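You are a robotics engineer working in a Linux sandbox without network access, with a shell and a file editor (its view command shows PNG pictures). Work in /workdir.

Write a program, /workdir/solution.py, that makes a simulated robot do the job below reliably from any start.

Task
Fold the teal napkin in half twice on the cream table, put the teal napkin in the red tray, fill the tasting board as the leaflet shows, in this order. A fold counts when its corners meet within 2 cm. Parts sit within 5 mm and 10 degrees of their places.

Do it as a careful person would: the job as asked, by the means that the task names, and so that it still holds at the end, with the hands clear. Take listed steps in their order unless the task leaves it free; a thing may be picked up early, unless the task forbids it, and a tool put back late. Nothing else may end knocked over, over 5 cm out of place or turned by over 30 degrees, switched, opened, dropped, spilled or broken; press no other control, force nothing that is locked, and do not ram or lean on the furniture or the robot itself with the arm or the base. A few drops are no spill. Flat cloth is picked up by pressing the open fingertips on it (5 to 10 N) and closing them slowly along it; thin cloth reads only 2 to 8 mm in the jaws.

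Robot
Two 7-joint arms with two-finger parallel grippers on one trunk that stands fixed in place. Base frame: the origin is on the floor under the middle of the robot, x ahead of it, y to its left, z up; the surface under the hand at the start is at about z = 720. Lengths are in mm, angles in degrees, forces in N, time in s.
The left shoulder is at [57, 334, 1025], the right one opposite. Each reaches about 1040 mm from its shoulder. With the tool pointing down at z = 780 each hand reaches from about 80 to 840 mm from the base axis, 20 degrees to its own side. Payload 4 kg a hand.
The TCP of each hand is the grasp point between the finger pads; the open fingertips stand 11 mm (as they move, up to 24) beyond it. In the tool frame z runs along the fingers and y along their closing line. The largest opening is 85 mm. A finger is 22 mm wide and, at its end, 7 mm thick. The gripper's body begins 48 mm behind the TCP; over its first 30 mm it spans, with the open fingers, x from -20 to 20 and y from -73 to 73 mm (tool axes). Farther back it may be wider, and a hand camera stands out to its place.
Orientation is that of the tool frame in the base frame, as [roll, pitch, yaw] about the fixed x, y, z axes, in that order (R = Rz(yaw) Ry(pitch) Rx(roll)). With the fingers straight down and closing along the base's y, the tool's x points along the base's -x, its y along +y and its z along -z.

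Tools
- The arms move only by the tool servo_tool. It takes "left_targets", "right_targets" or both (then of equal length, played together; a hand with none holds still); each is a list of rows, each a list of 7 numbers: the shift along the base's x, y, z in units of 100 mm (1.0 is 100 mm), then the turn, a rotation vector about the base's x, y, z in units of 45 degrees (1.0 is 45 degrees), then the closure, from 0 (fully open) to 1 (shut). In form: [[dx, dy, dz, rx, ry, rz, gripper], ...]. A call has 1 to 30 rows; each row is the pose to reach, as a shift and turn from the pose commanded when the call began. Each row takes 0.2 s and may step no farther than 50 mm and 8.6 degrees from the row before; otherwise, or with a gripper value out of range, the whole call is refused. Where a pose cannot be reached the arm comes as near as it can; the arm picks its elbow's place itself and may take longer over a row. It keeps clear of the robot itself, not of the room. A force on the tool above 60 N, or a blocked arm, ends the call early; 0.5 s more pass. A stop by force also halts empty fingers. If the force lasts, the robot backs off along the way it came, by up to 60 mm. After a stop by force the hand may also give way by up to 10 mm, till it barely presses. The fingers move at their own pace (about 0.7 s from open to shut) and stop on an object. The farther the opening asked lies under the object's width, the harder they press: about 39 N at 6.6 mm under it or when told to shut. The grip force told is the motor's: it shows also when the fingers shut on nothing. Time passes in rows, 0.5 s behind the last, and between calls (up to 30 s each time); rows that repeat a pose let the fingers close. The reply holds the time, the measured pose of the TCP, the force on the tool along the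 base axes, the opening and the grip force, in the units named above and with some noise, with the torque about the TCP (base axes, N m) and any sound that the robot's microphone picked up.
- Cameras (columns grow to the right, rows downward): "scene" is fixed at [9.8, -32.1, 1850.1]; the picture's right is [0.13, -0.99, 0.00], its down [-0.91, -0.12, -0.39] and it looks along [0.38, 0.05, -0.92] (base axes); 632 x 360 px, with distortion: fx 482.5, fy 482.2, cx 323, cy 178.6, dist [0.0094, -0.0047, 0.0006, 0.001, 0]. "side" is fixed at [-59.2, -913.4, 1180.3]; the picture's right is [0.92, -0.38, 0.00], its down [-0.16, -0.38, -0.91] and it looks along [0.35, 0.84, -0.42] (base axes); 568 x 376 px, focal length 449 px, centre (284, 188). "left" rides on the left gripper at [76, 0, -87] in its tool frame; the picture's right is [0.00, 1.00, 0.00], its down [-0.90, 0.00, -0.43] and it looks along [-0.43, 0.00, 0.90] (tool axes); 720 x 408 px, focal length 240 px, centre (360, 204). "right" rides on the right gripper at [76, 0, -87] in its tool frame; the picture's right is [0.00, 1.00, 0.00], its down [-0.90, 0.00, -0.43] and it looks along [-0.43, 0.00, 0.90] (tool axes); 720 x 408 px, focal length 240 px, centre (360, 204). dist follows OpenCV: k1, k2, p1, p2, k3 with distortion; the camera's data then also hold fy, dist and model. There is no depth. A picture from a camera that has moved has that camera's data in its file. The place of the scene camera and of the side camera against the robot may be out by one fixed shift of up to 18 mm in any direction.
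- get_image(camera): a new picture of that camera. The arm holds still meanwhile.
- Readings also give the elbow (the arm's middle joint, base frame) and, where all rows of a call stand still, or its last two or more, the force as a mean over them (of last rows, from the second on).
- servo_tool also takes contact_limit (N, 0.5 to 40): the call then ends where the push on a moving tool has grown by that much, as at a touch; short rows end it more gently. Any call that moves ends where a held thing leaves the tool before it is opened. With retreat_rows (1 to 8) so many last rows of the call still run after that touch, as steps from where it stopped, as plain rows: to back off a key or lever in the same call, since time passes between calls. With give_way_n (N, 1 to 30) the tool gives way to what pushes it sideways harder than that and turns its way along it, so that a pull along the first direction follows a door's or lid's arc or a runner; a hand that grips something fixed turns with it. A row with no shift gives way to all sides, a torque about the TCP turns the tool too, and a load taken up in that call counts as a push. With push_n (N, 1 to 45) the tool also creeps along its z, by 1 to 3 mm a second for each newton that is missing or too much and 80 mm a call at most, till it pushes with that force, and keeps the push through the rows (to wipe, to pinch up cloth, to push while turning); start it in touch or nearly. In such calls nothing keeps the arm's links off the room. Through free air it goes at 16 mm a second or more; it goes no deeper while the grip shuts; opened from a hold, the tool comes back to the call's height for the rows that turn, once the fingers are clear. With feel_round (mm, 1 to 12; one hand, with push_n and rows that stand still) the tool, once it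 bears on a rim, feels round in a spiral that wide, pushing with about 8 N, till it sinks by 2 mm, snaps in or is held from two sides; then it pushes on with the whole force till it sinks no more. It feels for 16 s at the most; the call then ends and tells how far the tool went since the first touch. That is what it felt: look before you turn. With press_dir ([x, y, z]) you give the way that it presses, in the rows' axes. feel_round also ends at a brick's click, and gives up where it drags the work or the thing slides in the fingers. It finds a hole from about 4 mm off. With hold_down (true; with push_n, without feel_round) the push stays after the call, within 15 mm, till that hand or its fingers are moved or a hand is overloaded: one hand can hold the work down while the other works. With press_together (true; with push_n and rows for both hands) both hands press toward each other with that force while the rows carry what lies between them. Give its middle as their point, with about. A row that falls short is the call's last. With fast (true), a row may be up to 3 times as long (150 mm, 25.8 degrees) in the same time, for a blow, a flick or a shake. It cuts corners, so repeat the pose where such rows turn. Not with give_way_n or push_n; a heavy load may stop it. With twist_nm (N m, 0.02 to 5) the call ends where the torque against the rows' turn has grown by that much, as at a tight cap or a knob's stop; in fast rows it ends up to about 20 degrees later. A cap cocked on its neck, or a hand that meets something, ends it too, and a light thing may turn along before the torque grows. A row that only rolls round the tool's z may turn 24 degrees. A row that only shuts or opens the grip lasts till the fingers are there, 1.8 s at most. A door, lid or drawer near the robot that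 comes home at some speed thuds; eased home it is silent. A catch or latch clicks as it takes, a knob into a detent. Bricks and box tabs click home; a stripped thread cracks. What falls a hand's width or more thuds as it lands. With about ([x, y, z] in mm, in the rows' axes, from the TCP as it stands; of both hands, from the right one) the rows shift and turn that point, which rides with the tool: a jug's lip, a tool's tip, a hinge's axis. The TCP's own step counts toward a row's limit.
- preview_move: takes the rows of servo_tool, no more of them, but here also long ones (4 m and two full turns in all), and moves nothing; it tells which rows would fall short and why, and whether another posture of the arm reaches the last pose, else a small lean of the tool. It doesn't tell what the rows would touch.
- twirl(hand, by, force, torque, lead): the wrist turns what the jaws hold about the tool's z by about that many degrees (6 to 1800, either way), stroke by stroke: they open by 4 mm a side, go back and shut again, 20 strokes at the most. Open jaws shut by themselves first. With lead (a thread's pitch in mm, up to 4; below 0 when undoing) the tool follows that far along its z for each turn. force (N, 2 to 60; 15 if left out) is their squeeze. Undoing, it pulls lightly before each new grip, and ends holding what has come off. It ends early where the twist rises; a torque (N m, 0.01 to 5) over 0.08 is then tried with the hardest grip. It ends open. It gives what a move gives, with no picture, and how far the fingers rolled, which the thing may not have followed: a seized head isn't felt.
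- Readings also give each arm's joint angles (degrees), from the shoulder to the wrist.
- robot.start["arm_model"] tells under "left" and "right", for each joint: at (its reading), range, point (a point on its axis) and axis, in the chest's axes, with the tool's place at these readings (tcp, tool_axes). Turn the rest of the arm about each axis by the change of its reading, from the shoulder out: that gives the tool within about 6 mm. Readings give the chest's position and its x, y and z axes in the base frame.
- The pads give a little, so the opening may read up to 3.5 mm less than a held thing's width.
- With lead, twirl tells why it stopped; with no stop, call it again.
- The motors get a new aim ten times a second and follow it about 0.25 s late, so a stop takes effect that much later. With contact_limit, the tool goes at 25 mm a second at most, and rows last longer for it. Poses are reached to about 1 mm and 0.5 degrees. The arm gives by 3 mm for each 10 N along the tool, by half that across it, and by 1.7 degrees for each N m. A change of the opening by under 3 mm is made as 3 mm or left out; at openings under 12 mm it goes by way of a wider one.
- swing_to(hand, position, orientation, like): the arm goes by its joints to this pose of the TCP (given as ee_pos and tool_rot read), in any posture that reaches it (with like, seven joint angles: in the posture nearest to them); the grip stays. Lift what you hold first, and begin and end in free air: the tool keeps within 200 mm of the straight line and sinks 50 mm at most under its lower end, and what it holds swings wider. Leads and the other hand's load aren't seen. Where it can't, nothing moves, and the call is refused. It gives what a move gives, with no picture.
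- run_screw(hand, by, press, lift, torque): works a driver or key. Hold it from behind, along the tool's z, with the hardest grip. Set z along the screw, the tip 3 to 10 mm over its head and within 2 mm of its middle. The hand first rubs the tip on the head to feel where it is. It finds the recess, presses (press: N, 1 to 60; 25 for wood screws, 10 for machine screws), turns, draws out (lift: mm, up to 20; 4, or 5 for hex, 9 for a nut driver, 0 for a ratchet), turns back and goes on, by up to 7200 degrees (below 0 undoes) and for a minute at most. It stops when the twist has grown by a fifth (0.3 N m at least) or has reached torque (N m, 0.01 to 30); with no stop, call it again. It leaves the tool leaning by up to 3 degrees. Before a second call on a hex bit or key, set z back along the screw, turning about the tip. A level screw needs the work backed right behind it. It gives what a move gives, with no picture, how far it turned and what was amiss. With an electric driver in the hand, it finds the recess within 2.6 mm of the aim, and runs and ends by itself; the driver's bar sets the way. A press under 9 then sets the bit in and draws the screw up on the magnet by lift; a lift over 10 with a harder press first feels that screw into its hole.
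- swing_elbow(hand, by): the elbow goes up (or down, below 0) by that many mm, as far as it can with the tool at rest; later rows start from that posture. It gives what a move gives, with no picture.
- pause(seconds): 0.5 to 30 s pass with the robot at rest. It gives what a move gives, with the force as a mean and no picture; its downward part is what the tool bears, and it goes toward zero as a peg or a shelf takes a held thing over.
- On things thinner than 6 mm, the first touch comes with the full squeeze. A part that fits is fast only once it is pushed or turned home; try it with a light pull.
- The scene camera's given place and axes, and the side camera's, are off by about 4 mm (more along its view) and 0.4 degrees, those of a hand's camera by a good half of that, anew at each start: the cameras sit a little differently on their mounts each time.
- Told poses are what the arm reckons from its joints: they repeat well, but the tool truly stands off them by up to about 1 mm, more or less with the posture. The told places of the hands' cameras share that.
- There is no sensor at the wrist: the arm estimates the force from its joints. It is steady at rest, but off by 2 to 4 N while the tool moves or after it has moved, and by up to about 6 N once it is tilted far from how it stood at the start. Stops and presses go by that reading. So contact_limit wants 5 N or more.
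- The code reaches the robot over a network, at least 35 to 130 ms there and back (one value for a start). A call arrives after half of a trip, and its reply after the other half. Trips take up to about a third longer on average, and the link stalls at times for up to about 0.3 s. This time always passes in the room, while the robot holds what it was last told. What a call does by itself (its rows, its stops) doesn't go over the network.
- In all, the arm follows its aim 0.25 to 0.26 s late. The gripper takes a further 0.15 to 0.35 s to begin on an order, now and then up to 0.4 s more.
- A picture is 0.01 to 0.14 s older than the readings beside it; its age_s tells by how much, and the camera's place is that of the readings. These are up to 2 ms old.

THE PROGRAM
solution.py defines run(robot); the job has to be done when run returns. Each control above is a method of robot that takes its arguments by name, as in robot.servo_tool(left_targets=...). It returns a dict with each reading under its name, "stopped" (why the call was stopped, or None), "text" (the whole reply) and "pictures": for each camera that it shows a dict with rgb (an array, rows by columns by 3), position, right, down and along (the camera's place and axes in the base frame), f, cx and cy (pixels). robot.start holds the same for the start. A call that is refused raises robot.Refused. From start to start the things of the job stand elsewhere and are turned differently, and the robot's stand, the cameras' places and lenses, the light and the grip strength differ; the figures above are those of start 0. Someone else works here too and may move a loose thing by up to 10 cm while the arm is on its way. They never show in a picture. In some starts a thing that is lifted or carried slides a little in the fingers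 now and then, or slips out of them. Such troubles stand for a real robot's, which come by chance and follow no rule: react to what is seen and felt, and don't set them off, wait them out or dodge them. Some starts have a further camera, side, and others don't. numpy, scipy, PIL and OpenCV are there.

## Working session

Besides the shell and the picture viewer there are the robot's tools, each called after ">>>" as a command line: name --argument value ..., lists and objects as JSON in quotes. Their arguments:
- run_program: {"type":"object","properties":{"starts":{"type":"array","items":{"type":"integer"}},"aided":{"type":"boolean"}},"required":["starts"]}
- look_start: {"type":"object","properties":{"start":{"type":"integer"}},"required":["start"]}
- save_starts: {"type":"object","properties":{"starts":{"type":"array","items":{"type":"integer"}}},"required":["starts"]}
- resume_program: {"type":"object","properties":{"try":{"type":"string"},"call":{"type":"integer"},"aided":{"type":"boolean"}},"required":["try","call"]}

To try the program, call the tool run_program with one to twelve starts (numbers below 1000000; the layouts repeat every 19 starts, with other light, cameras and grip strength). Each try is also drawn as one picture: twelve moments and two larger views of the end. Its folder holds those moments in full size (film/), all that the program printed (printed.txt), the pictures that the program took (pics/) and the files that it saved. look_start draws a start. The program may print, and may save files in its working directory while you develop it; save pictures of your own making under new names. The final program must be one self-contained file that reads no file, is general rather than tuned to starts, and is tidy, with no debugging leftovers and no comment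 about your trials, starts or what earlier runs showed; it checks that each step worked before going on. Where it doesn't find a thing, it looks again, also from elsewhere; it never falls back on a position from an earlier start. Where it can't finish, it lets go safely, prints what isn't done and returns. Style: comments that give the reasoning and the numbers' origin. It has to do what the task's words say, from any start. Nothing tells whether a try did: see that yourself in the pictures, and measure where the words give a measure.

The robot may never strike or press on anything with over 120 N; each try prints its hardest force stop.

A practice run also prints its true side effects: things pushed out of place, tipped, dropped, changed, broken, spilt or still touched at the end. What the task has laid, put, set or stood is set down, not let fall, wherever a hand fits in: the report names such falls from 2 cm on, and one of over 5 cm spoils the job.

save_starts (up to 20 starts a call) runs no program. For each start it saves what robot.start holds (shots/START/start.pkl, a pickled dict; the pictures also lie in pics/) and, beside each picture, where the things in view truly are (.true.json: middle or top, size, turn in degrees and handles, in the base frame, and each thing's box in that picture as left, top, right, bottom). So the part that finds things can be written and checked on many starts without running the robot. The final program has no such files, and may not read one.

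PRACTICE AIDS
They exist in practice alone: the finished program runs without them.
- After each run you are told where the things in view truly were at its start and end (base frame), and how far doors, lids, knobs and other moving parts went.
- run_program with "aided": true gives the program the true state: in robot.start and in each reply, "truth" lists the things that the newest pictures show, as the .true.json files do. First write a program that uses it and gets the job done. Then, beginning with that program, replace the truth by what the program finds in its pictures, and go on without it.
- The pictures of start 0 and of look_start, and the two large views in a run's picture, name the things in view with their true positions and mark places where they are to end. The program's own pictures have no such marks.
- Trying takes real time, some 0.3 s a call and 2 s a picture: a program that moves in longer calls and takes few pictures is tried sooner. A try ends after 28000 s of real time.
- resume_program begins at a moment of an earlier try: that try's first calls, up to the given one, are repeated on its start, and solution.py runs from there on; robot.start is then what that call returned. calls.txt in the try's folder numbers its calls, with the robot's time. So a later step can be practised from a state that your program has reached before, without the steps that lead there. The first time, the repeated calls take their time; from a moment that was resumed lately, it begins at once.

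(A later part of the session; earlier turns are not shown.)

```bash
cd /workdir; ls; ls runs | tail -30; cat lg.sh; for s in 0 1 2 5 6 7 10 12 14 15 16 18; do echo "== $s"; cut -c1-200 runs/023_start$s/log.txt | grep -E "PINCH|fan|tail|pull|yaw" ; done
```

```text
__pycache__
build.sh
exp
geo.py
ld.py
lg.sh
mont.py
pics
q
runs
shots
solution.py
spots.py
src
start0
tr.py
view
011_start18
011_start2
011_start6
011_start7
012_start10
012_start18
012_start2
012_start7
013_start12
014_start12
015_start12
016_start12
017_start12
018_start12
019_start12
020_start12
021_start12
022_start12
023_start0
023_start1
023_start10
023_start12
023_start14
023_start15
023_start16
023_start18
023_start2
023_start5
023_start6
023_start7
#!/bin/bash
# compact log view: lg.sh run start [pattern]
grep -v '   sq ' runs/$1_start$2/log.txt | grep -E "${3:-.}" | sed -E 's/\.0\b//g; s/, /,/g; s/ +/ /g; s/([0-9]\.[0-9])[0-9]+/\1/g; s/ [0-9]{2}:[0-9]{2} / /' | cut -c1-${W:-170}
== 0
PINCH right seq 0 F 7 6.48 z 744.8 [(1.6, 39.0), (1.6, 38.5)] dt 2.4
yaw -60.19982546685327 -60.28677504268286 -269.91305042417036
fan v0 [244. 430. 227.] [[520, -471, 875], [488, -283, 723], [525, -70, 721], [527, -305, 721]] w 1.6 37.3 04:01
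tail [526. -70.] 84 [118. 139.]
PINCH left seq 0 F 5 4.73 z 744.5 [(1.6, 39.1), (1.6, 38.6)] dt 2.2
PINCH left seq 1 F 7 6.78 z 744.5 [(2.0, 38.6), (2.0, 38.7)] dt 7.8
PINCH left seq 2 F 9 8.45 z 744.5 [(2.0, 39.0), (2.0, 39.0)] dt 3.6
PINCH left seq 3 F 5 4.95 z 744.5 [(2.0, 32.6), (2.0, 32.9)] dt 7.1
pull False 69 span 434 [(2.0, 33.1, 2.2), (1.6, 38.6, 1.3)] None
pull True 22 span 450 [(2.0, 33.2, 3.7), (1.6, 38.7, 3.8)] stopped in row 7 (left hand): the force on the tool changed 
pull True 10 span 454 [(2.0, 32.5, 5.5), (1.6, 38.7, 3.6)] stopped in row 5 (left hand): the force on the tool changed 
== 1
PINCH right seq 1 F 7 6.88 z 744.3 [(2.0, 36.0), (2.0, 35.5)] dt 2.6
yaw -76.5 -76.49497387837816 -270.0050261216218
fan v0 [212. 404. 237.] [[513, -594, 874], [422, -479, 721], [535, -221, 721], [526, -413, 721]] w 2.0 37.7 03:47
tail [ 535. -221.] 85 [179.  97.]
PINCH left seq 1 F 7 6.18 z 746.0 [(2.0, 35.8), (2.0, 36.0)] dt 3.8
PINCH left seq 2 F 9 7.04 z 746.4 [(2.0, 35.4), (2.0, 35.5)] dt 3.8
PINCH left seq 3 F 5 4.32 z 746.6 [(2.5, 5.7), (2.5, 6.2)] dt 6.5
PINCH left seq 0 F 7 4.75 z 746.6 [(2.0, 36.4), (2.0, 35.7)] dt 2.2
pull False 69 span 408 [(2.0, 35.4, 1.4), (2.0, 35.8, 0.5)] None
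pull True 33 span 439 [(2.0, 36.1, 2.7), (2.0, 35.2, 2.7)] stopped in row 9 (left hand): the force on the tool changed 
pull True 17 span 449 [(2.0, 35.6, 3.2), (2.0, 35.9, 4.3)] stopped in row 7 (left hand): the force on the tool changed 
== 2
PINCH right seq 2 F 7 6.68 z 744.6 [(6.0, 4.1), (1.9, 27.6)] dt 7.2
yaw -95.20000000000002 -70.37626901450771 -294.8237309854923
fan v0 [226. 421. 212.] [[500, -450, 858], [470, -273, 721], [443, -56, 722], [548, -296, 721]] w 1.6 49.5 04:25
tail [439. -57.] 48 [108. 197.]
PINCH left seq 2 F 9 8.23 z 744.7 [(1.9, 22.7), (1.9, 22.3)] dt 2.6
PINCH left seq 3 F 5 4.8 z 744.5 [(2.4, 10.8), (1.9, 10.7)] dt 6.6
PINCH left seq 0 F 7 5.69 z 744.3 [(1.9, 27.5), (1.9, 27.2)] dt 1.8
PINCH left seq 1 F 9 8.68 z 744.3 [(1.9, 27.7), (1.9, 27.5)] dt 3.5
pull False 68 span 432 [(1.9, 27.2, 2.5), (1.6, 27.7, 2.0)] None
pull True 25 span 451 [(1.9, 28.1, 5.0), (1.6, 27.8, 4.6)] stopped in row 8 (left hand): the force on the tool changed 
pull True 11 span 456 [(1.9, 27.5, 6.6), (1.6, 27.4, 4.7)] stopped in row 6 (left hand): the force on the tool changed 
== 5
PINCH right seq 3 F 7 6.49 z 745.0 [(2.1, 41.4), (2.1, 41.5)] dt 3.2
yaw -68.40008726650692 -68.09456520408068 -270.30552206242623
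fan v1 [281. 430. 245.] [[519, -481, 766], [509, -204, 721], [392, -73, 721], [545, -242, 720]] w 2.1 38.2 03:44
tail [394. -79.] 40 [216. 218.]
PINCH left seq 3 F 5 4.79 z 745.0 [(2.1, 14.1), (2.1, 14.3)] dt 7.2
PINCH left seq 0 F 7 4.84 z 745.2 [(2.1, 41.5), (2.1, 41.6)] dt 2.0
PINCH left seq 1 F 9 8.48 z 745.2 [(2.1, 42.5), (2.1, 42.4)] dt 3.2
PINCH left seq 2 F 5 4.47 z 744.8 [(2.1, 40.9), (2.1, 41.3)] dt 2.8
pull True 61 span 431 [(2.1, 41.6, 3.1), (2.1, 42.7, 3.5)] stopped in row 14 (left hand): the force on the tool changed
pull True 10 span 437 [(2.1, 41.6, 3.0), (2.1, 41.5, 4.0)] stopped in row 4 (left hand): the force on the tool changed 
pull True 9 span 442 [(2.1, 41.4, 5.7), (2.1, 42.6, 4.9)] stopped in row 4 (left hand): the force on the tool changed 
== 6
PINCH right seq 0 F 7 6.51 z 743.8 [(1.6, 31.2), (1.6, 30.8)] dt 2.6
yaw -60.80017453314673 -60.93925401296552 -269.8609205201812
fan v1 [242. 412. 245.] [[430, -473, 763], [415, -235, 721], [385, -66, 721], [435, -232, 721]] w 1.6 48.0 04:25
tail [380. -68.] 84 [ 88. 108.]
PINCH left seq 0 F 7 6.81 z 745.1 [(4.0, 4.1), (2.0, 30.7)] dt 5.9
PINCH left seq 1 F 9 8.5 z 744.9 [(2.0, 31.5), (2.0, 30.6)] dt 3.1
PINCH left seq 2 F 5 4.84 z 745.2 [(2.0, 31.1), (2.0, 30.2)] dt 3.3
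PINCH left seq 3 F 7 5.14 z 745.2 [(2.0, 29.9), (2.0, 31.2)] dt 2.0
pull False 69 span 429 [(2.0, 30.7, 2.3), (1.6, 30.8, 2.3)] None
pull True 22 span 446 [(2.0, 30.7, 3.0), (1.6, 30.9, 4.4)] stopped in row 7 (left hand): the force on the tool changed 
pull True 11 span 452 [(2.0, 30.9, 5.5), (1.6, 31.0, 6.5)] stopped in row 5 (left hand): the force on the tool changed 
== 7
PINCH right seq 1 F 7 6.55 z 744.6 [(2.2, 34.3), (2.2, 35.1)] dt 3.4
yaw -87.69991273349311 -87.76326655704791 -269.9366461764452
fan v1 [184. 409. 271.] [[430, -492, 759], [383, -318, 721], [425, -85, 723], [471, -225, 740]] w 2.2 48.3 04:36
tail [428. -83.] 86 [139.  79.]
PINCH left seq 1 F 9 8.77 z 744.6 [(2.2, 35.2), (2.2, 34.6)] dt 8.0
PINCH left seq 2 F 5 5.0 z 744.6 [(2.2, 33.1), (2.2, 33.0)] dt 12.6
PINCH left seq 3 F 7 6.78 z 744.5 [(2.5, 7.4), (2.5, 7.8)] dt 7.0
PINCH left seq 0 F 9 8.91 z 744.4 [(2.2, 34.2), (2.2, 34.5)] dt 2.7
pull True 48 span 401 [(2.2, 35.0, 2.9), (2.2, 35.2, 1.9)] stopped in row 11 (left hand): the force on the tool changed
pull True 49 span 445 [(2.2, 35.0, 3.7), (2.2, 34.3, 2.7)] stopped in row 13 (left hand): the force on the tool changed
pull True 11 span 451 [(2.2, 34.4, 4.4), (2.2, 35.2, 4.4)] stopped in row 5 (left hand): the force on the tool changed 
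== 10
PINCH right seq 2 F 7 6.13 z 744.2 [(2.0, 37.7), (2.0, 37.7)] dt 3.0
yaw -62.9994763994965 -62.90486837192883 -270.0946080275677
fan v2 [208. 410. 232.] [[498, -498, 873], [463, -360, 721], [555, -122, 721], [488, -317, 728]] w 2.0 37.1 04:14
tail [ 556. -122.] 83 [89. 99.]
PINCH left seq 2 F 5 4.84 z 744.5 [(2.0, 38.0), (2.0, 37.0)] dt 8.0
PINCH left seq 3 F 7 6.67 z 744.4 [(2.6, 6.9), (2.3, 5.7)] dt 6.9
PINCH left seq 0 F 9 8.16 z 744.3 [(2.0, 37.9), (2.0, 38.0)] dt 2.8
PINCH left seq 1 F 5 4.63 z 744.5 [(2.0, 37.6), (2.0, 37.9)] dt 3.4
pull False 70 span 413 [(2.0, 38.1, 0.7), (2.0, 37.8, 1.8)] None
pull True 33 span 442 [(2.0, 37.9, 3.6), (2.0, 37.7, 3.6)] stopped in row 9 (left hand): the force on the tool changed 
pull True 20 span 454 [(2.0, 37.9, 4.6), (2.0, 37.8, 5.2)] stopped in row 8 (left hand): the force on the tool changed 
== 12
PINCH right seq 3 F 7 6.81 z 744.8 [(2.2, 12.4), (1.9, 12.6)] dt 7.0
yaw -63.400000000000006 -63.69266954055439 -269.70733045944564
fan v2 [240. 402. 247.] [[364, -374, 872], [329, -191, 721], [366, -1, 721], [384, -180, 721]] w 1.9 50.5 04:09
tail [365.  -5.] 84 [89. 70.]
PINCH left seq 3 F 7 6.87 z 744.6 [(1.9, 9.5), (1.9, 10.5)] dt 6.9
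PINCH left seq 0 F 9 7.99 z 744.7 [(1.9, 34.9), (1.9, 34.9)] dt 1.8
PINCH left seq 1 F 5 4.84 z 744.7 [(1.9, 34.8), (1.9, 34.3)] dt 3.5
PINCH left seq 2 F 7 5.98 z 744.9 [(1.9, 34.8), (1.9, 34.6)] dt 3.0
pull True 21 span 351 [(1.9, 34.6, 1.7), (1.9, 11.9, 0.1)] stopped in row 6 (left hand): the force on the tool changed 
pull False 69 span 420 [(1.9, 34.0, 3.3), (1.9, 11.9, 1.1)] None
pull True 18 span 437 [(1.9, 34.4, 1.9), (1.9, 12.4, 3.0)] stopped in row 6 (left hand): the force on the tool changed 
== 14
PINCH right seq 0 F 7 6.55 z 745.5 [(2.1, 21.1), (2.1, 21.0)] dt 2.5
yaw -76.10017453314671 -76.29609404056878 -269.8040804925779
fan v2 [210. 419. 249.] [[459, -460, 869], [431, -314, 721], [498, -70, 721], [467, -256, 727]] w 2.1 34.6 04:19
tail [499. -68.] 84 [ 79. 138.]
PINCH left seq 0 F 9 8.88 z 745.6 [(2.3, 5.5), (2.3, 4.7)] dt 6.0
PINCH left seq 1 F 5 4.64 z 745.4 [(2.1, 21.8), (2.1, 20.9)] dt 3.2
PINCH left seq 2 F 7 6.76 z 745.3 [(2.1, 20.6), (2.1, 21.0)] dt 3.1
PINCH left seq 3 F 9 8.35 z 745.4 [(2.3, 5.2), (2.3, 5.8)] dt 7.0
pull True 64 span 419 [(2.1, 4.8, 2.2), (2.1, 20.4, 0.5)] stopped in row 14 (left hand): the force on the tool changed
pull True 29 span 444 [(2.3, 5.4, 2.2), (2.1, 20.7, 2.8)] stopped in row 8 (left hand): the force on the tool changed 
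pull True 7 span 448 [(2.3, 4.8, 4.3), (2.1, 20.1, 2.8)] stopped in row 4 (left hand): the force on the tool changed 
== 15
PINCH right seq 1 F 7 6.89 z 744.8 [(2.2, 26.9), (2.2, 27.0)] dt 8.1
yaw -86.70026180005237 -86.80817779372798 -269.89208400632435
fan v3 [204. 409. 252.] [[356, -547, 869], [299, -418, 721], [368, -165, 723], [389, -347, 720]] w 2.2 43.4 04:20
tail [ 368. -163.] 86 [89. 80.]
PINCH left seq 1 F 5 5.07 z 744.8 [(2.2, 27.0), (2.2, 27.0)] dt 3.4
PINCH left seq 2 F 7 6.4 z 745.1 [(2.2, 25.8), (2.2, 26.2)] dt 2.9
PINCH left seq 3 F 9 8.65 z 744.8 [(2.5, 11.5), (2.5, 10.5)] dt 6.9
PINCH left seq 0 F 5 4.94 z 744.9 [(2.5, 4.8), (2.5, 4.6)] dt 5.9
pull False 70 span 412 [(2.5, 4.3, 2.9), (2.2, 26.7, 3.0)] None
pull True 37 span 445 [(2.5, 4.1, 4.3), (2.2, 26.9, 4.9)] stopped in row 10 (left hand): the force on the tool changed
pull True 10 span 450 [(2.5, 4.6, 5.5), (2.2, 27.0, 5.8)] stopped in row 5 (left hand): the force on the tool changed 
== 16
PINCH right seq 2 F 7 6.77 z 744.8 [(1.9, 34.4), (1.9, 34.7)] dt 3.3
yaw -273.3999127334931 -93.19506007339564 -90.20485266009749
fan v3 [237. 414. 223.] [[472, -457, 876], [420, -286, 721], [471, -73, 721], [449, -298, 721]] w 1.7 46.1 04:26
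tail [467. -74.] 84 [40. 87.]
PINCH left seq 2 F 7 6.1 z 744.1 [(0.0, 27.8), (0.0, 27.7)] dt 2.8
PINCH left seq 3 F 9 8.4 z 744.0 [(0.0, 1.4), (0.0, 0.8)] dt 6.7
PINCH left seq 0 F 5 3.81 z 744.3 [(1.9, 34.4), (1.9, 34.6)] dt 1.8
PINCH left seq 1 F 7 6.89 z 744.4 [(1.9, 34.8), (1.9, 34.5)] dt 6.8
pull False 69 span 422 [(1.9, 34.7, 4.6), (1.7, 34.5, 2.0)] None
pull True 21 span 438 [(1.9, 34.9, 6.5), (1.7, 34.4, 5.2)] stopped in row 8 (left hand): the force on the tool changed 
pull True 11 span 442 [(1.9, 35.0, 8.3), (1.7, 34.4, 6.5)] stopped in row 5 (left hand): the force on the tool changed 
== 18
PINCH right seq 3 F 7 7.07 z 744.6 [(2.0, 9.3), (2.0, 9.0)] dt 7.0
yaw -74.80026180005237 -74.61205493325227 -270.1882068668001
fan v3 [234. 428. 258.] [[390, -451, 875], [311, -294, 721], [416, -53, 721], [359, -239, 732]] w 2.0 45.6 03:54
tail [416. -53.] 84 [128.  40.]
PINCH left seq 3 F 9 8.57 z 745.0 [(2.0, 8.8), (2.0, 8.1)] dt 7.0
PINCH left seq 0 F 5 5.01 z 744.8 [(2.0, 36.8), (2.0, 36.6)] dt 2.4
PINCH left seq 1 F 7 6.9 z 744.6 [(2.3, 7.3), (2.3, 7.4)] dt 12.0
PINCH left seq 2 F 9 7.96 z 744.8 [(2.0, 37.4), (2.0, 36.8)] dt 3.0
pull False 69 span 437 [(2.0, 36.6, 3.1), (2.0, 8.7, 4.7)] None
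pull True 22 span 456 [(2.0, 36.5, 3.9), (2.0, 8.4, 7.1)] stopped in row 7 (left hand): the force on the tool changed 
pull True 8 span 460 [(2.0, 37.2, 3.5), (2.0, 8.6, 5.6)] stopped in row 5 (left hand): the force on the tool changed 
```

```bash
cd /workdir; cat src/a_motion.py; cat src/b_room.py
```

```text
from functools import cached_property

import cv2
import numpy as np
from scipy import ndimage, optimize
from scipy.spatial.transform import Rotation

HANDS = ("left", "right")
OTHER = {"left": "right", "right": "left"}
UP = np.array([0.0, 0.0, 1.0])
FULL_OPEN = 85.0


class GiveUp(Exception):
    """A step that cannot be finished; the message says why."""


class Setback(GiveUp):
    """A step that went wrong, but may work when it is tried afresh."""


# ---------------------------------------------------------------- geometry

def unit(v):
    v = np.asarray(v, float)
    return v / max(np.linalg.norm(v), 1e-9)


def norm(v):
    return float(np.linalg.norm(v))


def heading(degrees):
    return np.array([np.cos(np.radians(degrees)), np.sin(np.radians(degrees))])


def bearing(v):
    return float(np.degrees(np.arctan2(v[1], v[0])))


def perp(v):
    return np.array([-v[1], v[0]])


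def wrap(angle, period=360.0):
    return (angle + period / 2) % period - period / 2


def at(xy, z):
    return np.array([xy[0], xy[1], z], float)


def tip_reach(opening):
    """How far the fingertips stand beyond the TCP: 11 mm open, 24 mm shut, on the arc of a 57 mm link."""
    return np.sqrt(57.15 ** 2 - (opening / 2 - 5.5) ** 2) - 32.55


# ------------------------------------------------------------------ motion

class Pose:
    """A hand's aim: TCP, yaw about the vertical, lean and jaw opening.

    At yaw 0 the fingers point down and close along y, and the hand camera looks along +x. The yaw is not wrapped,
    since the last joint is not endless. `lean` is the level direction in which the fingers point, times the
    degrees by which they do so.
    """

    def __init__(self, p, yaw, lean=(0.0, 0.0), opening=FULL_OPEN):
        self.p, self.yaw, self.opening = np.array(p, float), float(yaw), float(opening)
        self.lean = np.array(lean, float)

    def but(self, **changes):
        return Pose(**{**vars(self), **changes})

    def shifted(self, by):
        return self.but(p=self.p + by)

    def towards(self, other, t):
        return Pose(**{k: v + t * (getattr(other, k) - v) for k, v in vars(self).items()})

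    @property
    def axes(self):
        tilt = Rotation.from_rotvec([self.lean[1], -self.lean[0], 0.0], degrees=True)
        return (tilt * Rotation.from_euler("z", self.yaw, degrees=True)).as_matrix() @ np.diag([-1.0, 1.0, -1.0])


class Arms:
    """The robot's tools in terms of absolute poses."""

    SHOULDER = {"left": np.array([57.0, 334.0, 1025.0]), "right": np.array([57.0, -334.0, 1025.0])}
    WRIST_BACK = 310.0    # TCP to wrist joint, from the arm model
    WRIST_RANGE = 715.0   # shoulder to wrist joint: 734 mm stretched out, less a margin

    def __init__(self, robot):
        self.robot, self.reply = robot, robot.start
        self.yaw, self.opening = {}, {}
        for hand in HANDS:
            self.unwrap_yaw(hand)
            self.opening[hand] = min(self.width(hand), FULL_OPEN) if self.squeeze(hand) < 10 else 0.0

    def width(self, hand):
        return self.reply[hand + "_grip_width"]

    def squeeze(self, hand):
        return self.reply[hand + "_finger_force"]

    def force(self, hand):
        return np.array(self.reply.get(hand + "_mean force", self.reply[hand + "_wrist_force"]), float)

    def pose(self, hand):
        """The measured pose, with the opening that was last asked for."""
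        axes = Rotation.from_euler("xyz", self.reply[hand + "_tool_rot"], degrees=True).as_matrix()
        lean = unit(axes[:2, 2]) * np.degrees(np.arccos(np.clip(-axes[2, 2], -1, 1)))
        turn = Pose(np.zeros(3), 0.0, lean).axes.T @ axes
        yaw = self.yaw[hand] + wrap(-bearing(turn[:2, 0]) - self.yaw[hand])
        return Pose(self.reply[hand + "_ee_pos"], yaw, lean, self.opening[hand])

    def reaches(self, hand, pose, margin=0.0):
        wrist = pose.p - self.WRIST_BACK * pose.axes[:, 2]
        return norm(wrist - self.SHOULDER[hand]) < self.WRIST_RANGE - margin

    def within_reach(self, hand, pose):
        """The pose, drawn towards the shoulder as far as needed."""
        arm = pose.p - self.WRIST_BACK * pose.axes[:, 2] - self.SHOULDER[hand]
        return pose.shifted(-unit(arm) * max(norm(arm) - self.WRIST_RANGE, 0))

    def middle_yaw(self, hand, place):
        """The yaw at which the last joint is in the middle of its range: the camera then faces the shoulder."""
        return bearing(place[:2] - self.SHOULDER[hand][:2]) + (180.0 if hand == "left" else -180.0)

    def unwrap_yaw(self, hand):
        joint = self.reply[hand + "_joint angles"][6]
        middle = self.middle_yaw(hand, np.array(self.reply[hand + "_ee_pos"]))
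        self.yaw[hand] = middle - joint if hand == "left" else middle + joint

    def allowed_yaw(self, hand, place, yaw, period=360.0, near=None):
        """Of the yaws that equal `yaw` up to `period`, the one nearest to `near` that the last joint has room for."""
        middle = self.middle_yaw(hand, place)
        near = self.yaw[hand] if near is None else near
        options = middle + wrap(yaw - middle, period) + period * np.arange(-180 // period - 1, 180 // period + 2)
        return float(min(options, key=lambda y: abs(y - near) + 100 * max(abs(y - middle) - 160, 0)))

    def call(self, tool, **arguments):
        self.reply = getattr(self.robot, tool)(**arguments)
        return self.reply

    def picture(self, camera):
        picture = self.robot.get_image(camera=camera)["pictures"][camera]
        return View(picture, self.width(camera) if camera in HANDS else None)

    def play(self, rows, **options):
        """Plays one pose per row for each hand in `rows`; returns why it was stopped, or None."""
        base = {hand: self.pose(hand) for hand in rows}
        count = len(next(iter(rows.values())))
        first = 0
        while first < count:
            # A call takes 30 rows, and its turns must stay under half a revolution to be unambiguous.
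            last = first + 1
            while last < min(first + 30, count) and all(abs(rows[h][last].yaw - base[h].yaw) < 150 for h in rows):
                last += 1
            targets = {}
            for hand, poses in rows.items():
                targets[hand + "_targets"] = [self._row(base[hand], pose) for pose in poses[first:last]]
                base[hand] = poses[last - 1]
                self.yaw[hand], self.opening[hand] = base[hand].yaw, base[hand].opening
            stopped = self.call("servo_tool", **targets, **options)["stopped"]
            if stopped:
                return stopped
            if not options and any(norm(self.pose(hand).p - base[hand].p) > 12 for hand in rows):
                return "the arm fell short of its aim"
            first = last
        return None

    @staticmethod
    def _row(base, pose):
        turn = Rotation.from_matrix(pose.axes @ base.axes.T).as_rotvec(degrees=True)
        closure = np.clip(1 - pose.opening / FULL_OPEN, 0, 1)
        return [float(v) for v in (*(pose.p - base.p) / 100, *turn / 45, closure)]

    def move(self, ways, step=40.0, rest=0, **options):
        """Moves each hand in `ways` through its poses in straight lines, `step` mm a row, then rests some rows."""
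        ways = {hand: way if isinstance(way, list) else [way] for hand, way in ways.items()}
        now = {hand: self.pose(hand) for hand in ways}
        rows = {hand: [] for hand in ways}
        for goals in zip(*ways.values()):
            goals = dict(zip(ways, goals))
            count = 1
            for hand, goal in goals.items():
                turn = np.hypot(goal.yaw - now[hand].yaw, norm(goal.lean - now[hand].lean))
                count = max(count, int(np.ceil(norm(goal.p - now[hand].p) / step)), int(np.ceil(turn / 7.5)))
            for hand, goal in goals.items():
                rows[hand] += [now[hand].towards(goal, (i + 1) / count) for i in range(count)]
            now = goals
        return self.play({hand: poses + poses[-1:] * rest for hand, poses in rows.items()}, **options)


# ------------------------------------------------------------------ vision

class View:
    """A picture with its camera: goes between pixels and places in the base frame."""

    def __init__(self, picture, opening=None):
        self.rgb, self.opening = np.asarray(picture["rgb"], np.uint8), opening
        self.position = np.array(picture["position"], float)
        self.axes = np.array([picture["right"], picture["down"], picture["along"]], float)
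        self.matrix = np.array([[picture["f"], 0, picture["cx"]],
                                [0, picture.get("fy", picture["f"]), picture["cy"]], [0, 0, 1]], float)
        # cx and cy count from the picture's corner, array indices from the middle of the first pixel.
        self.matrix[:2, 2] -= 0.5
        self.dist = np.array(picture.get("dist", np.zeros(5)), float)

    def pixels(self, points):
        local = (np.asarray(points, float) - self.position) @ self.axes.T
        depth = np.maximum(local[..., 2], 1e-3)
        x, y = np.clip(local[..., 0] / depth, -3, 3), np.clip(local[..., 1] / depth, -3, 3)
        k1, k2, p1, p2, k3 = self.dist
        r2 = x * x + y * y
        radial = 1 + r2 * (k1 + r2 * (k2 + r2 * k3))
        x, y = x * radial + 2 * p1 * x * y + p2 * (r2 + 2 * x * x), y * radial + p1 * (r2 + 2 * y * y) + 2 * p2 * x * y
        return np.stack([self.matrix[0, 2] + self.matrix[0, 0] * x, self.matrix[1, 2] + self.matrix[1, 1] * y], -1)

    def rays(self, pixels):
        pixels = np.asarray(pixels, float)
        flat = cv2.undistortPoints(pixels.reshape(-1, 1, 2), self.matrix, self.dist).reshape(pixels.shape)
        return np.concatenate([flat, np.ones_like(flat[..., :1])], -1) @ self.axes

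    def on_plane(self, pixels, z):
        """The x and y at which the pixels' rays meet the level plane at height z."""
        rays = self.rays(pixels)
        return self.position[:2] + rays[..., :2] * ((z - self.position[2]) / np.minimum(rays[..., 2:], -1e-3))

    def sample(self, points, image=None):
        """The picture (or an image of its size) at an array of places; 0 outside it."""
        where = self.pixels(points).astype(np.float32)
        return cv2.remap(self.rgb if image is None else image, where[..., 0], where[..., 1], cv2.INTER_LINEAR)

    @cached_property
    def clear(self):
        """1 where the picture shows the room, 0 where a hand camera sees its own fingers."""
        rows, columns = np.indices(self.rgb.shape[:2])
        if self.opening is None:
            return np.ones(rows.shape, np.float32)
        # The fingertips are 120 mm from the lens, so 2 px to the mm; their links slope away down the picture.
        aside = np.abs(columns - self.matrix[0, 2]) - self.opening
        tips = 222 + 15 * (self.opening / FULL_OPEN) ** 3
        fingers = (aside > -10) & (rows > tips + 0.5 * np.maximum(aside - 45, 0))
        return (~fingers & (rows < 365)).astype(np.float32)

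    @cached_property
    def logs(self):
        """Log of red, green and blue: differences of these do not change with the brightness."""
        return np.log(cv2.GaussianBlur(self.rgb.astype(np.float32), (0, 0), 0.7) + 8)

    @cached_property
    def tint(self):
        """`logs` less those of the table, which takes out the light's and the camera's colour cast."""
        logs = self.logs[::6, ::6]
        places = self.on_plane(6.0 * np.moveaxis(np.indices(logs.shape[:2])[::-1], 0, -1), TABLE)
        red, blue = logs[..., 0] - logs[..., 1], logs[..., 2] - logs[..., 1]
        cream = (self.clear[::6, ::6] > 0) & (logs[..., 1] > np.log(70)) & (np.abs(red - 0.08) < 0.2) & (blue > -0.55)
        cream &= (np.abs(places[..., 0] - 540) < 270) & (np.abs(places[..., 1]) < 550)
        return self.logs - (np.median(logs[cream], axis=0) if cream.sum() > 30 else np.float32([5.25, 5.2, 5.0]))

    @cached_property
    def teal(self):
        """About 0.85 on teal things and 0.25 in their sheen; 0.1 on grey ones, 0 on the table."""
        return self.tint @ np.array([-1, 0.5, 0.5], np.float32)

    def covered_by(self, box, slanted=False):
        """The pixels that a box takes up; a slanted one is a wedge that rises along its first axis."""
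        foot = box.corners()
        points = [at(p, TABLE) for p in foot] + [at(p, TABLE + box.height) for p in (foot[1:3] if slanted else foot)]
        points = np.array([a + t * (b - a) for a in points for b in points for t in np.linspace(0, 0.5, 6)])
        points = points[(points - self.position) @ self.axes[2] > 20]
        mask = np.zeros(self.rgb.shape[:2], np.uint8)
        if len(points) > 2:
            cv2.fillConvexPoly(mask, cv2.convexHull(self.pixels(points).astype(np.int32)), 1)
        return mask > 0


# -------------------------------------------------------------------- room

TABLE = 720.0        # height of the table top
TIP = 24.0           # fingertips beyond the TCP at openings under 40 mm


class Box:
    """An upright prism on the table: a turned rectangle, its outline grown by `radius`, `height` mm tall."""

    def __init__(self, centre, yaw, size, height, radius=0.0):
        self.centre, self.yaw, self.size = np.array(centre[:2], float), float(yaw), np.array(size, float)
        self.height, self.radius = height, radius

    @property
    def axes(self):
        return np.array([heading(self.yaw), heading(self.yaw + 90)])

    def place(self, local):
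        return self.centre + np.asarray(local, float) @ self.axes

    def local(self, xy):
        return (np.asarray(xy, float)[..., :2] - self.centre) @ self.axes.T

    def corners(self):
        return self.place(np.array([[-1, -1], [1, -1], [1, 1], [-1, 1]]) * self.size / 2)

    def distance(self, points):
        """From places (x, y) to the footprint, below 0 inside it; from places (x, y, z) to the solid."""
        points = np.asarray(points, float)
        over = np.abs(self.local(points)) - self.size / 2
        flat = np.linalg.norm(np.maximum(over, 0), axis=-1) + np.minimum(over.max(-1), 0) - self.radius
        if points.shape[-1] == 2:
            return flat
        above = points[..., 2] - TABLE - self.height
        return np.where(above > 0, np.hypot(np.maximum(flat, 0), above), np.maximum(flat, above))


def hand_balls(pose):
    """Balls (centres, radii) that enclose a hand, with its camera and wrist."""
    half, reach = pose.opening / 2, tip_reach(pose.opening)
    balls = [(0, 0, z, 48) for z in (-100, -150, -200, -250, -310)]
    balls += [(76, 0, -87, 27), (55, 25, -195, 36), (55, -25, -195, 36), (-55, 0, -140, 25)]
    for side in (1, -1):
        balls += [(x, side * (half + 3.5), reach - z, 5) for x in (-6, 6) for z in (5, 15, 25)]
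        balls += [(0, side * (half + 12), reach - 45, 15), (0, side * (0.5 * half + 33), reach - 65, 17),
                  (0, side * (0.2 * half + 46), -68, 20)]
    balls = np.array(balls, float)
    return pose.p + balls[:, :3] @ pose.axes.T, balls[:, 3]


class Room:
    """What is known to stand on the table."""

    def __init__(self):
        self.near_edge = None   # x of the table's edge on the robot's side
        self.things = {}        # name: Box

    def solids(self, without=()):
        solids = []
        for name, box in self.things.items():
            if name == "leaflet":
                # It leans back, so it is taken as a flight of steps.
                for i in range(8):
                    step = Box(box.place([box.size[0] * i / 16, 0]), box.yaw, box.size * [1 - i / 8, 1], 0)
                    step.height = box.height * (i + 1) / 8
                    solids.append(step)
            elif name not in without:
                solids.append(box)
        return solids

    def gap(self, points, without=()):
        return np.min([box.distance(points) for box in self.solids(without)], axis=0)

    def table_gap(self, xy):
        """How far places are inside the table's long edges; it is 610 mm deep."""
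        x = np.asarray(xy)[..., 0]
        return np.minimum(x - self.near_edge, self.near_edge + 610 - x)

    def hand_gap(self, pose, without=()):
        centres, radii = hand_balls(pose)
        wall = self.near_edge + 610 - centres[:, 0]
        return float(np.min(np.minimum(self.gap(centres, without), wall) - radii))


class Job:
    """The arms, the room, and the moves that need both."""

    def __init__(self, arms, room):
        self.arms, self.room = arms, room

    def fingertips_at(self, hand, point, yaw, opening, level=False):
        """The pose that has the fingertips at `point`, leaning away from the shoulder only as far as reach needs.

        With `level` it leans about the closing line alone, so that both fingertips touch the table together.
        """
        outward = unit(point[:2] - self.arms.SHOULDER[hand][:2])
        if level:
            outward = heading(yaw) * np.sign(heading(yaw) @ outward)
        for degrees in range(0, 46, 3):
            pose = Pose(point, yaw, outward * degrees, opening)
            pose.p = point - TIP * pose.axes[:, 2]
            if self.arms.reaches(hand, pose):
                break
        return pose

    def travel(self, hand, goal, below=0.0, load_radius=0.0, without=(), step=45.0):
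        """Goes up, across and down to `goal`, high enough for the hand and for a load `below` mm under the TCP."""
        now = self.arms.pose(hand)
        start, end = now.but(p=at(now.p, 0), opening=goal.opening), goal.but(p=at(goal.p, 0))
        way = [start.towards(end, t) for t in np.linspace(0, 1, 25)]
        centres, radii = map(np.concatenate, zip(*map(hand_balls, way)))
        centres = np.concatenate([centres, [pose.p - below * UP for pose in way]])
        radii = np.concatenate([radii, np.full(len(way), load_radius)])
        height = max(now.p[2], goal.p[2])
        while height < 1080 and np.min(self.room.gap(centres + height * UP, without) - radii) < 15:
            height += 10
        start, end = (self.arms.within_reach(hand, pose.shifted(height * UP)) for pose in (start, end))
        self.go({hand: [start, end, goal]}, step=step)

    def go(self, ways, **options):
        stopped = self.arms.move(ways, **options)
        if stopped:
            raise Setback(stopped)

    def park(self, hand):
        """Takes a hand up and to its own side, out of the other arm's way and of its camera's view."""
        side = 1 if hand == "left" else -1
        goal = Pose([340, side * 400 - 70, 1050], side * 90)
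        if norm(self.arms.pose(hand).p - goal.p) > 20:
            self.travel(hand, goal)
```

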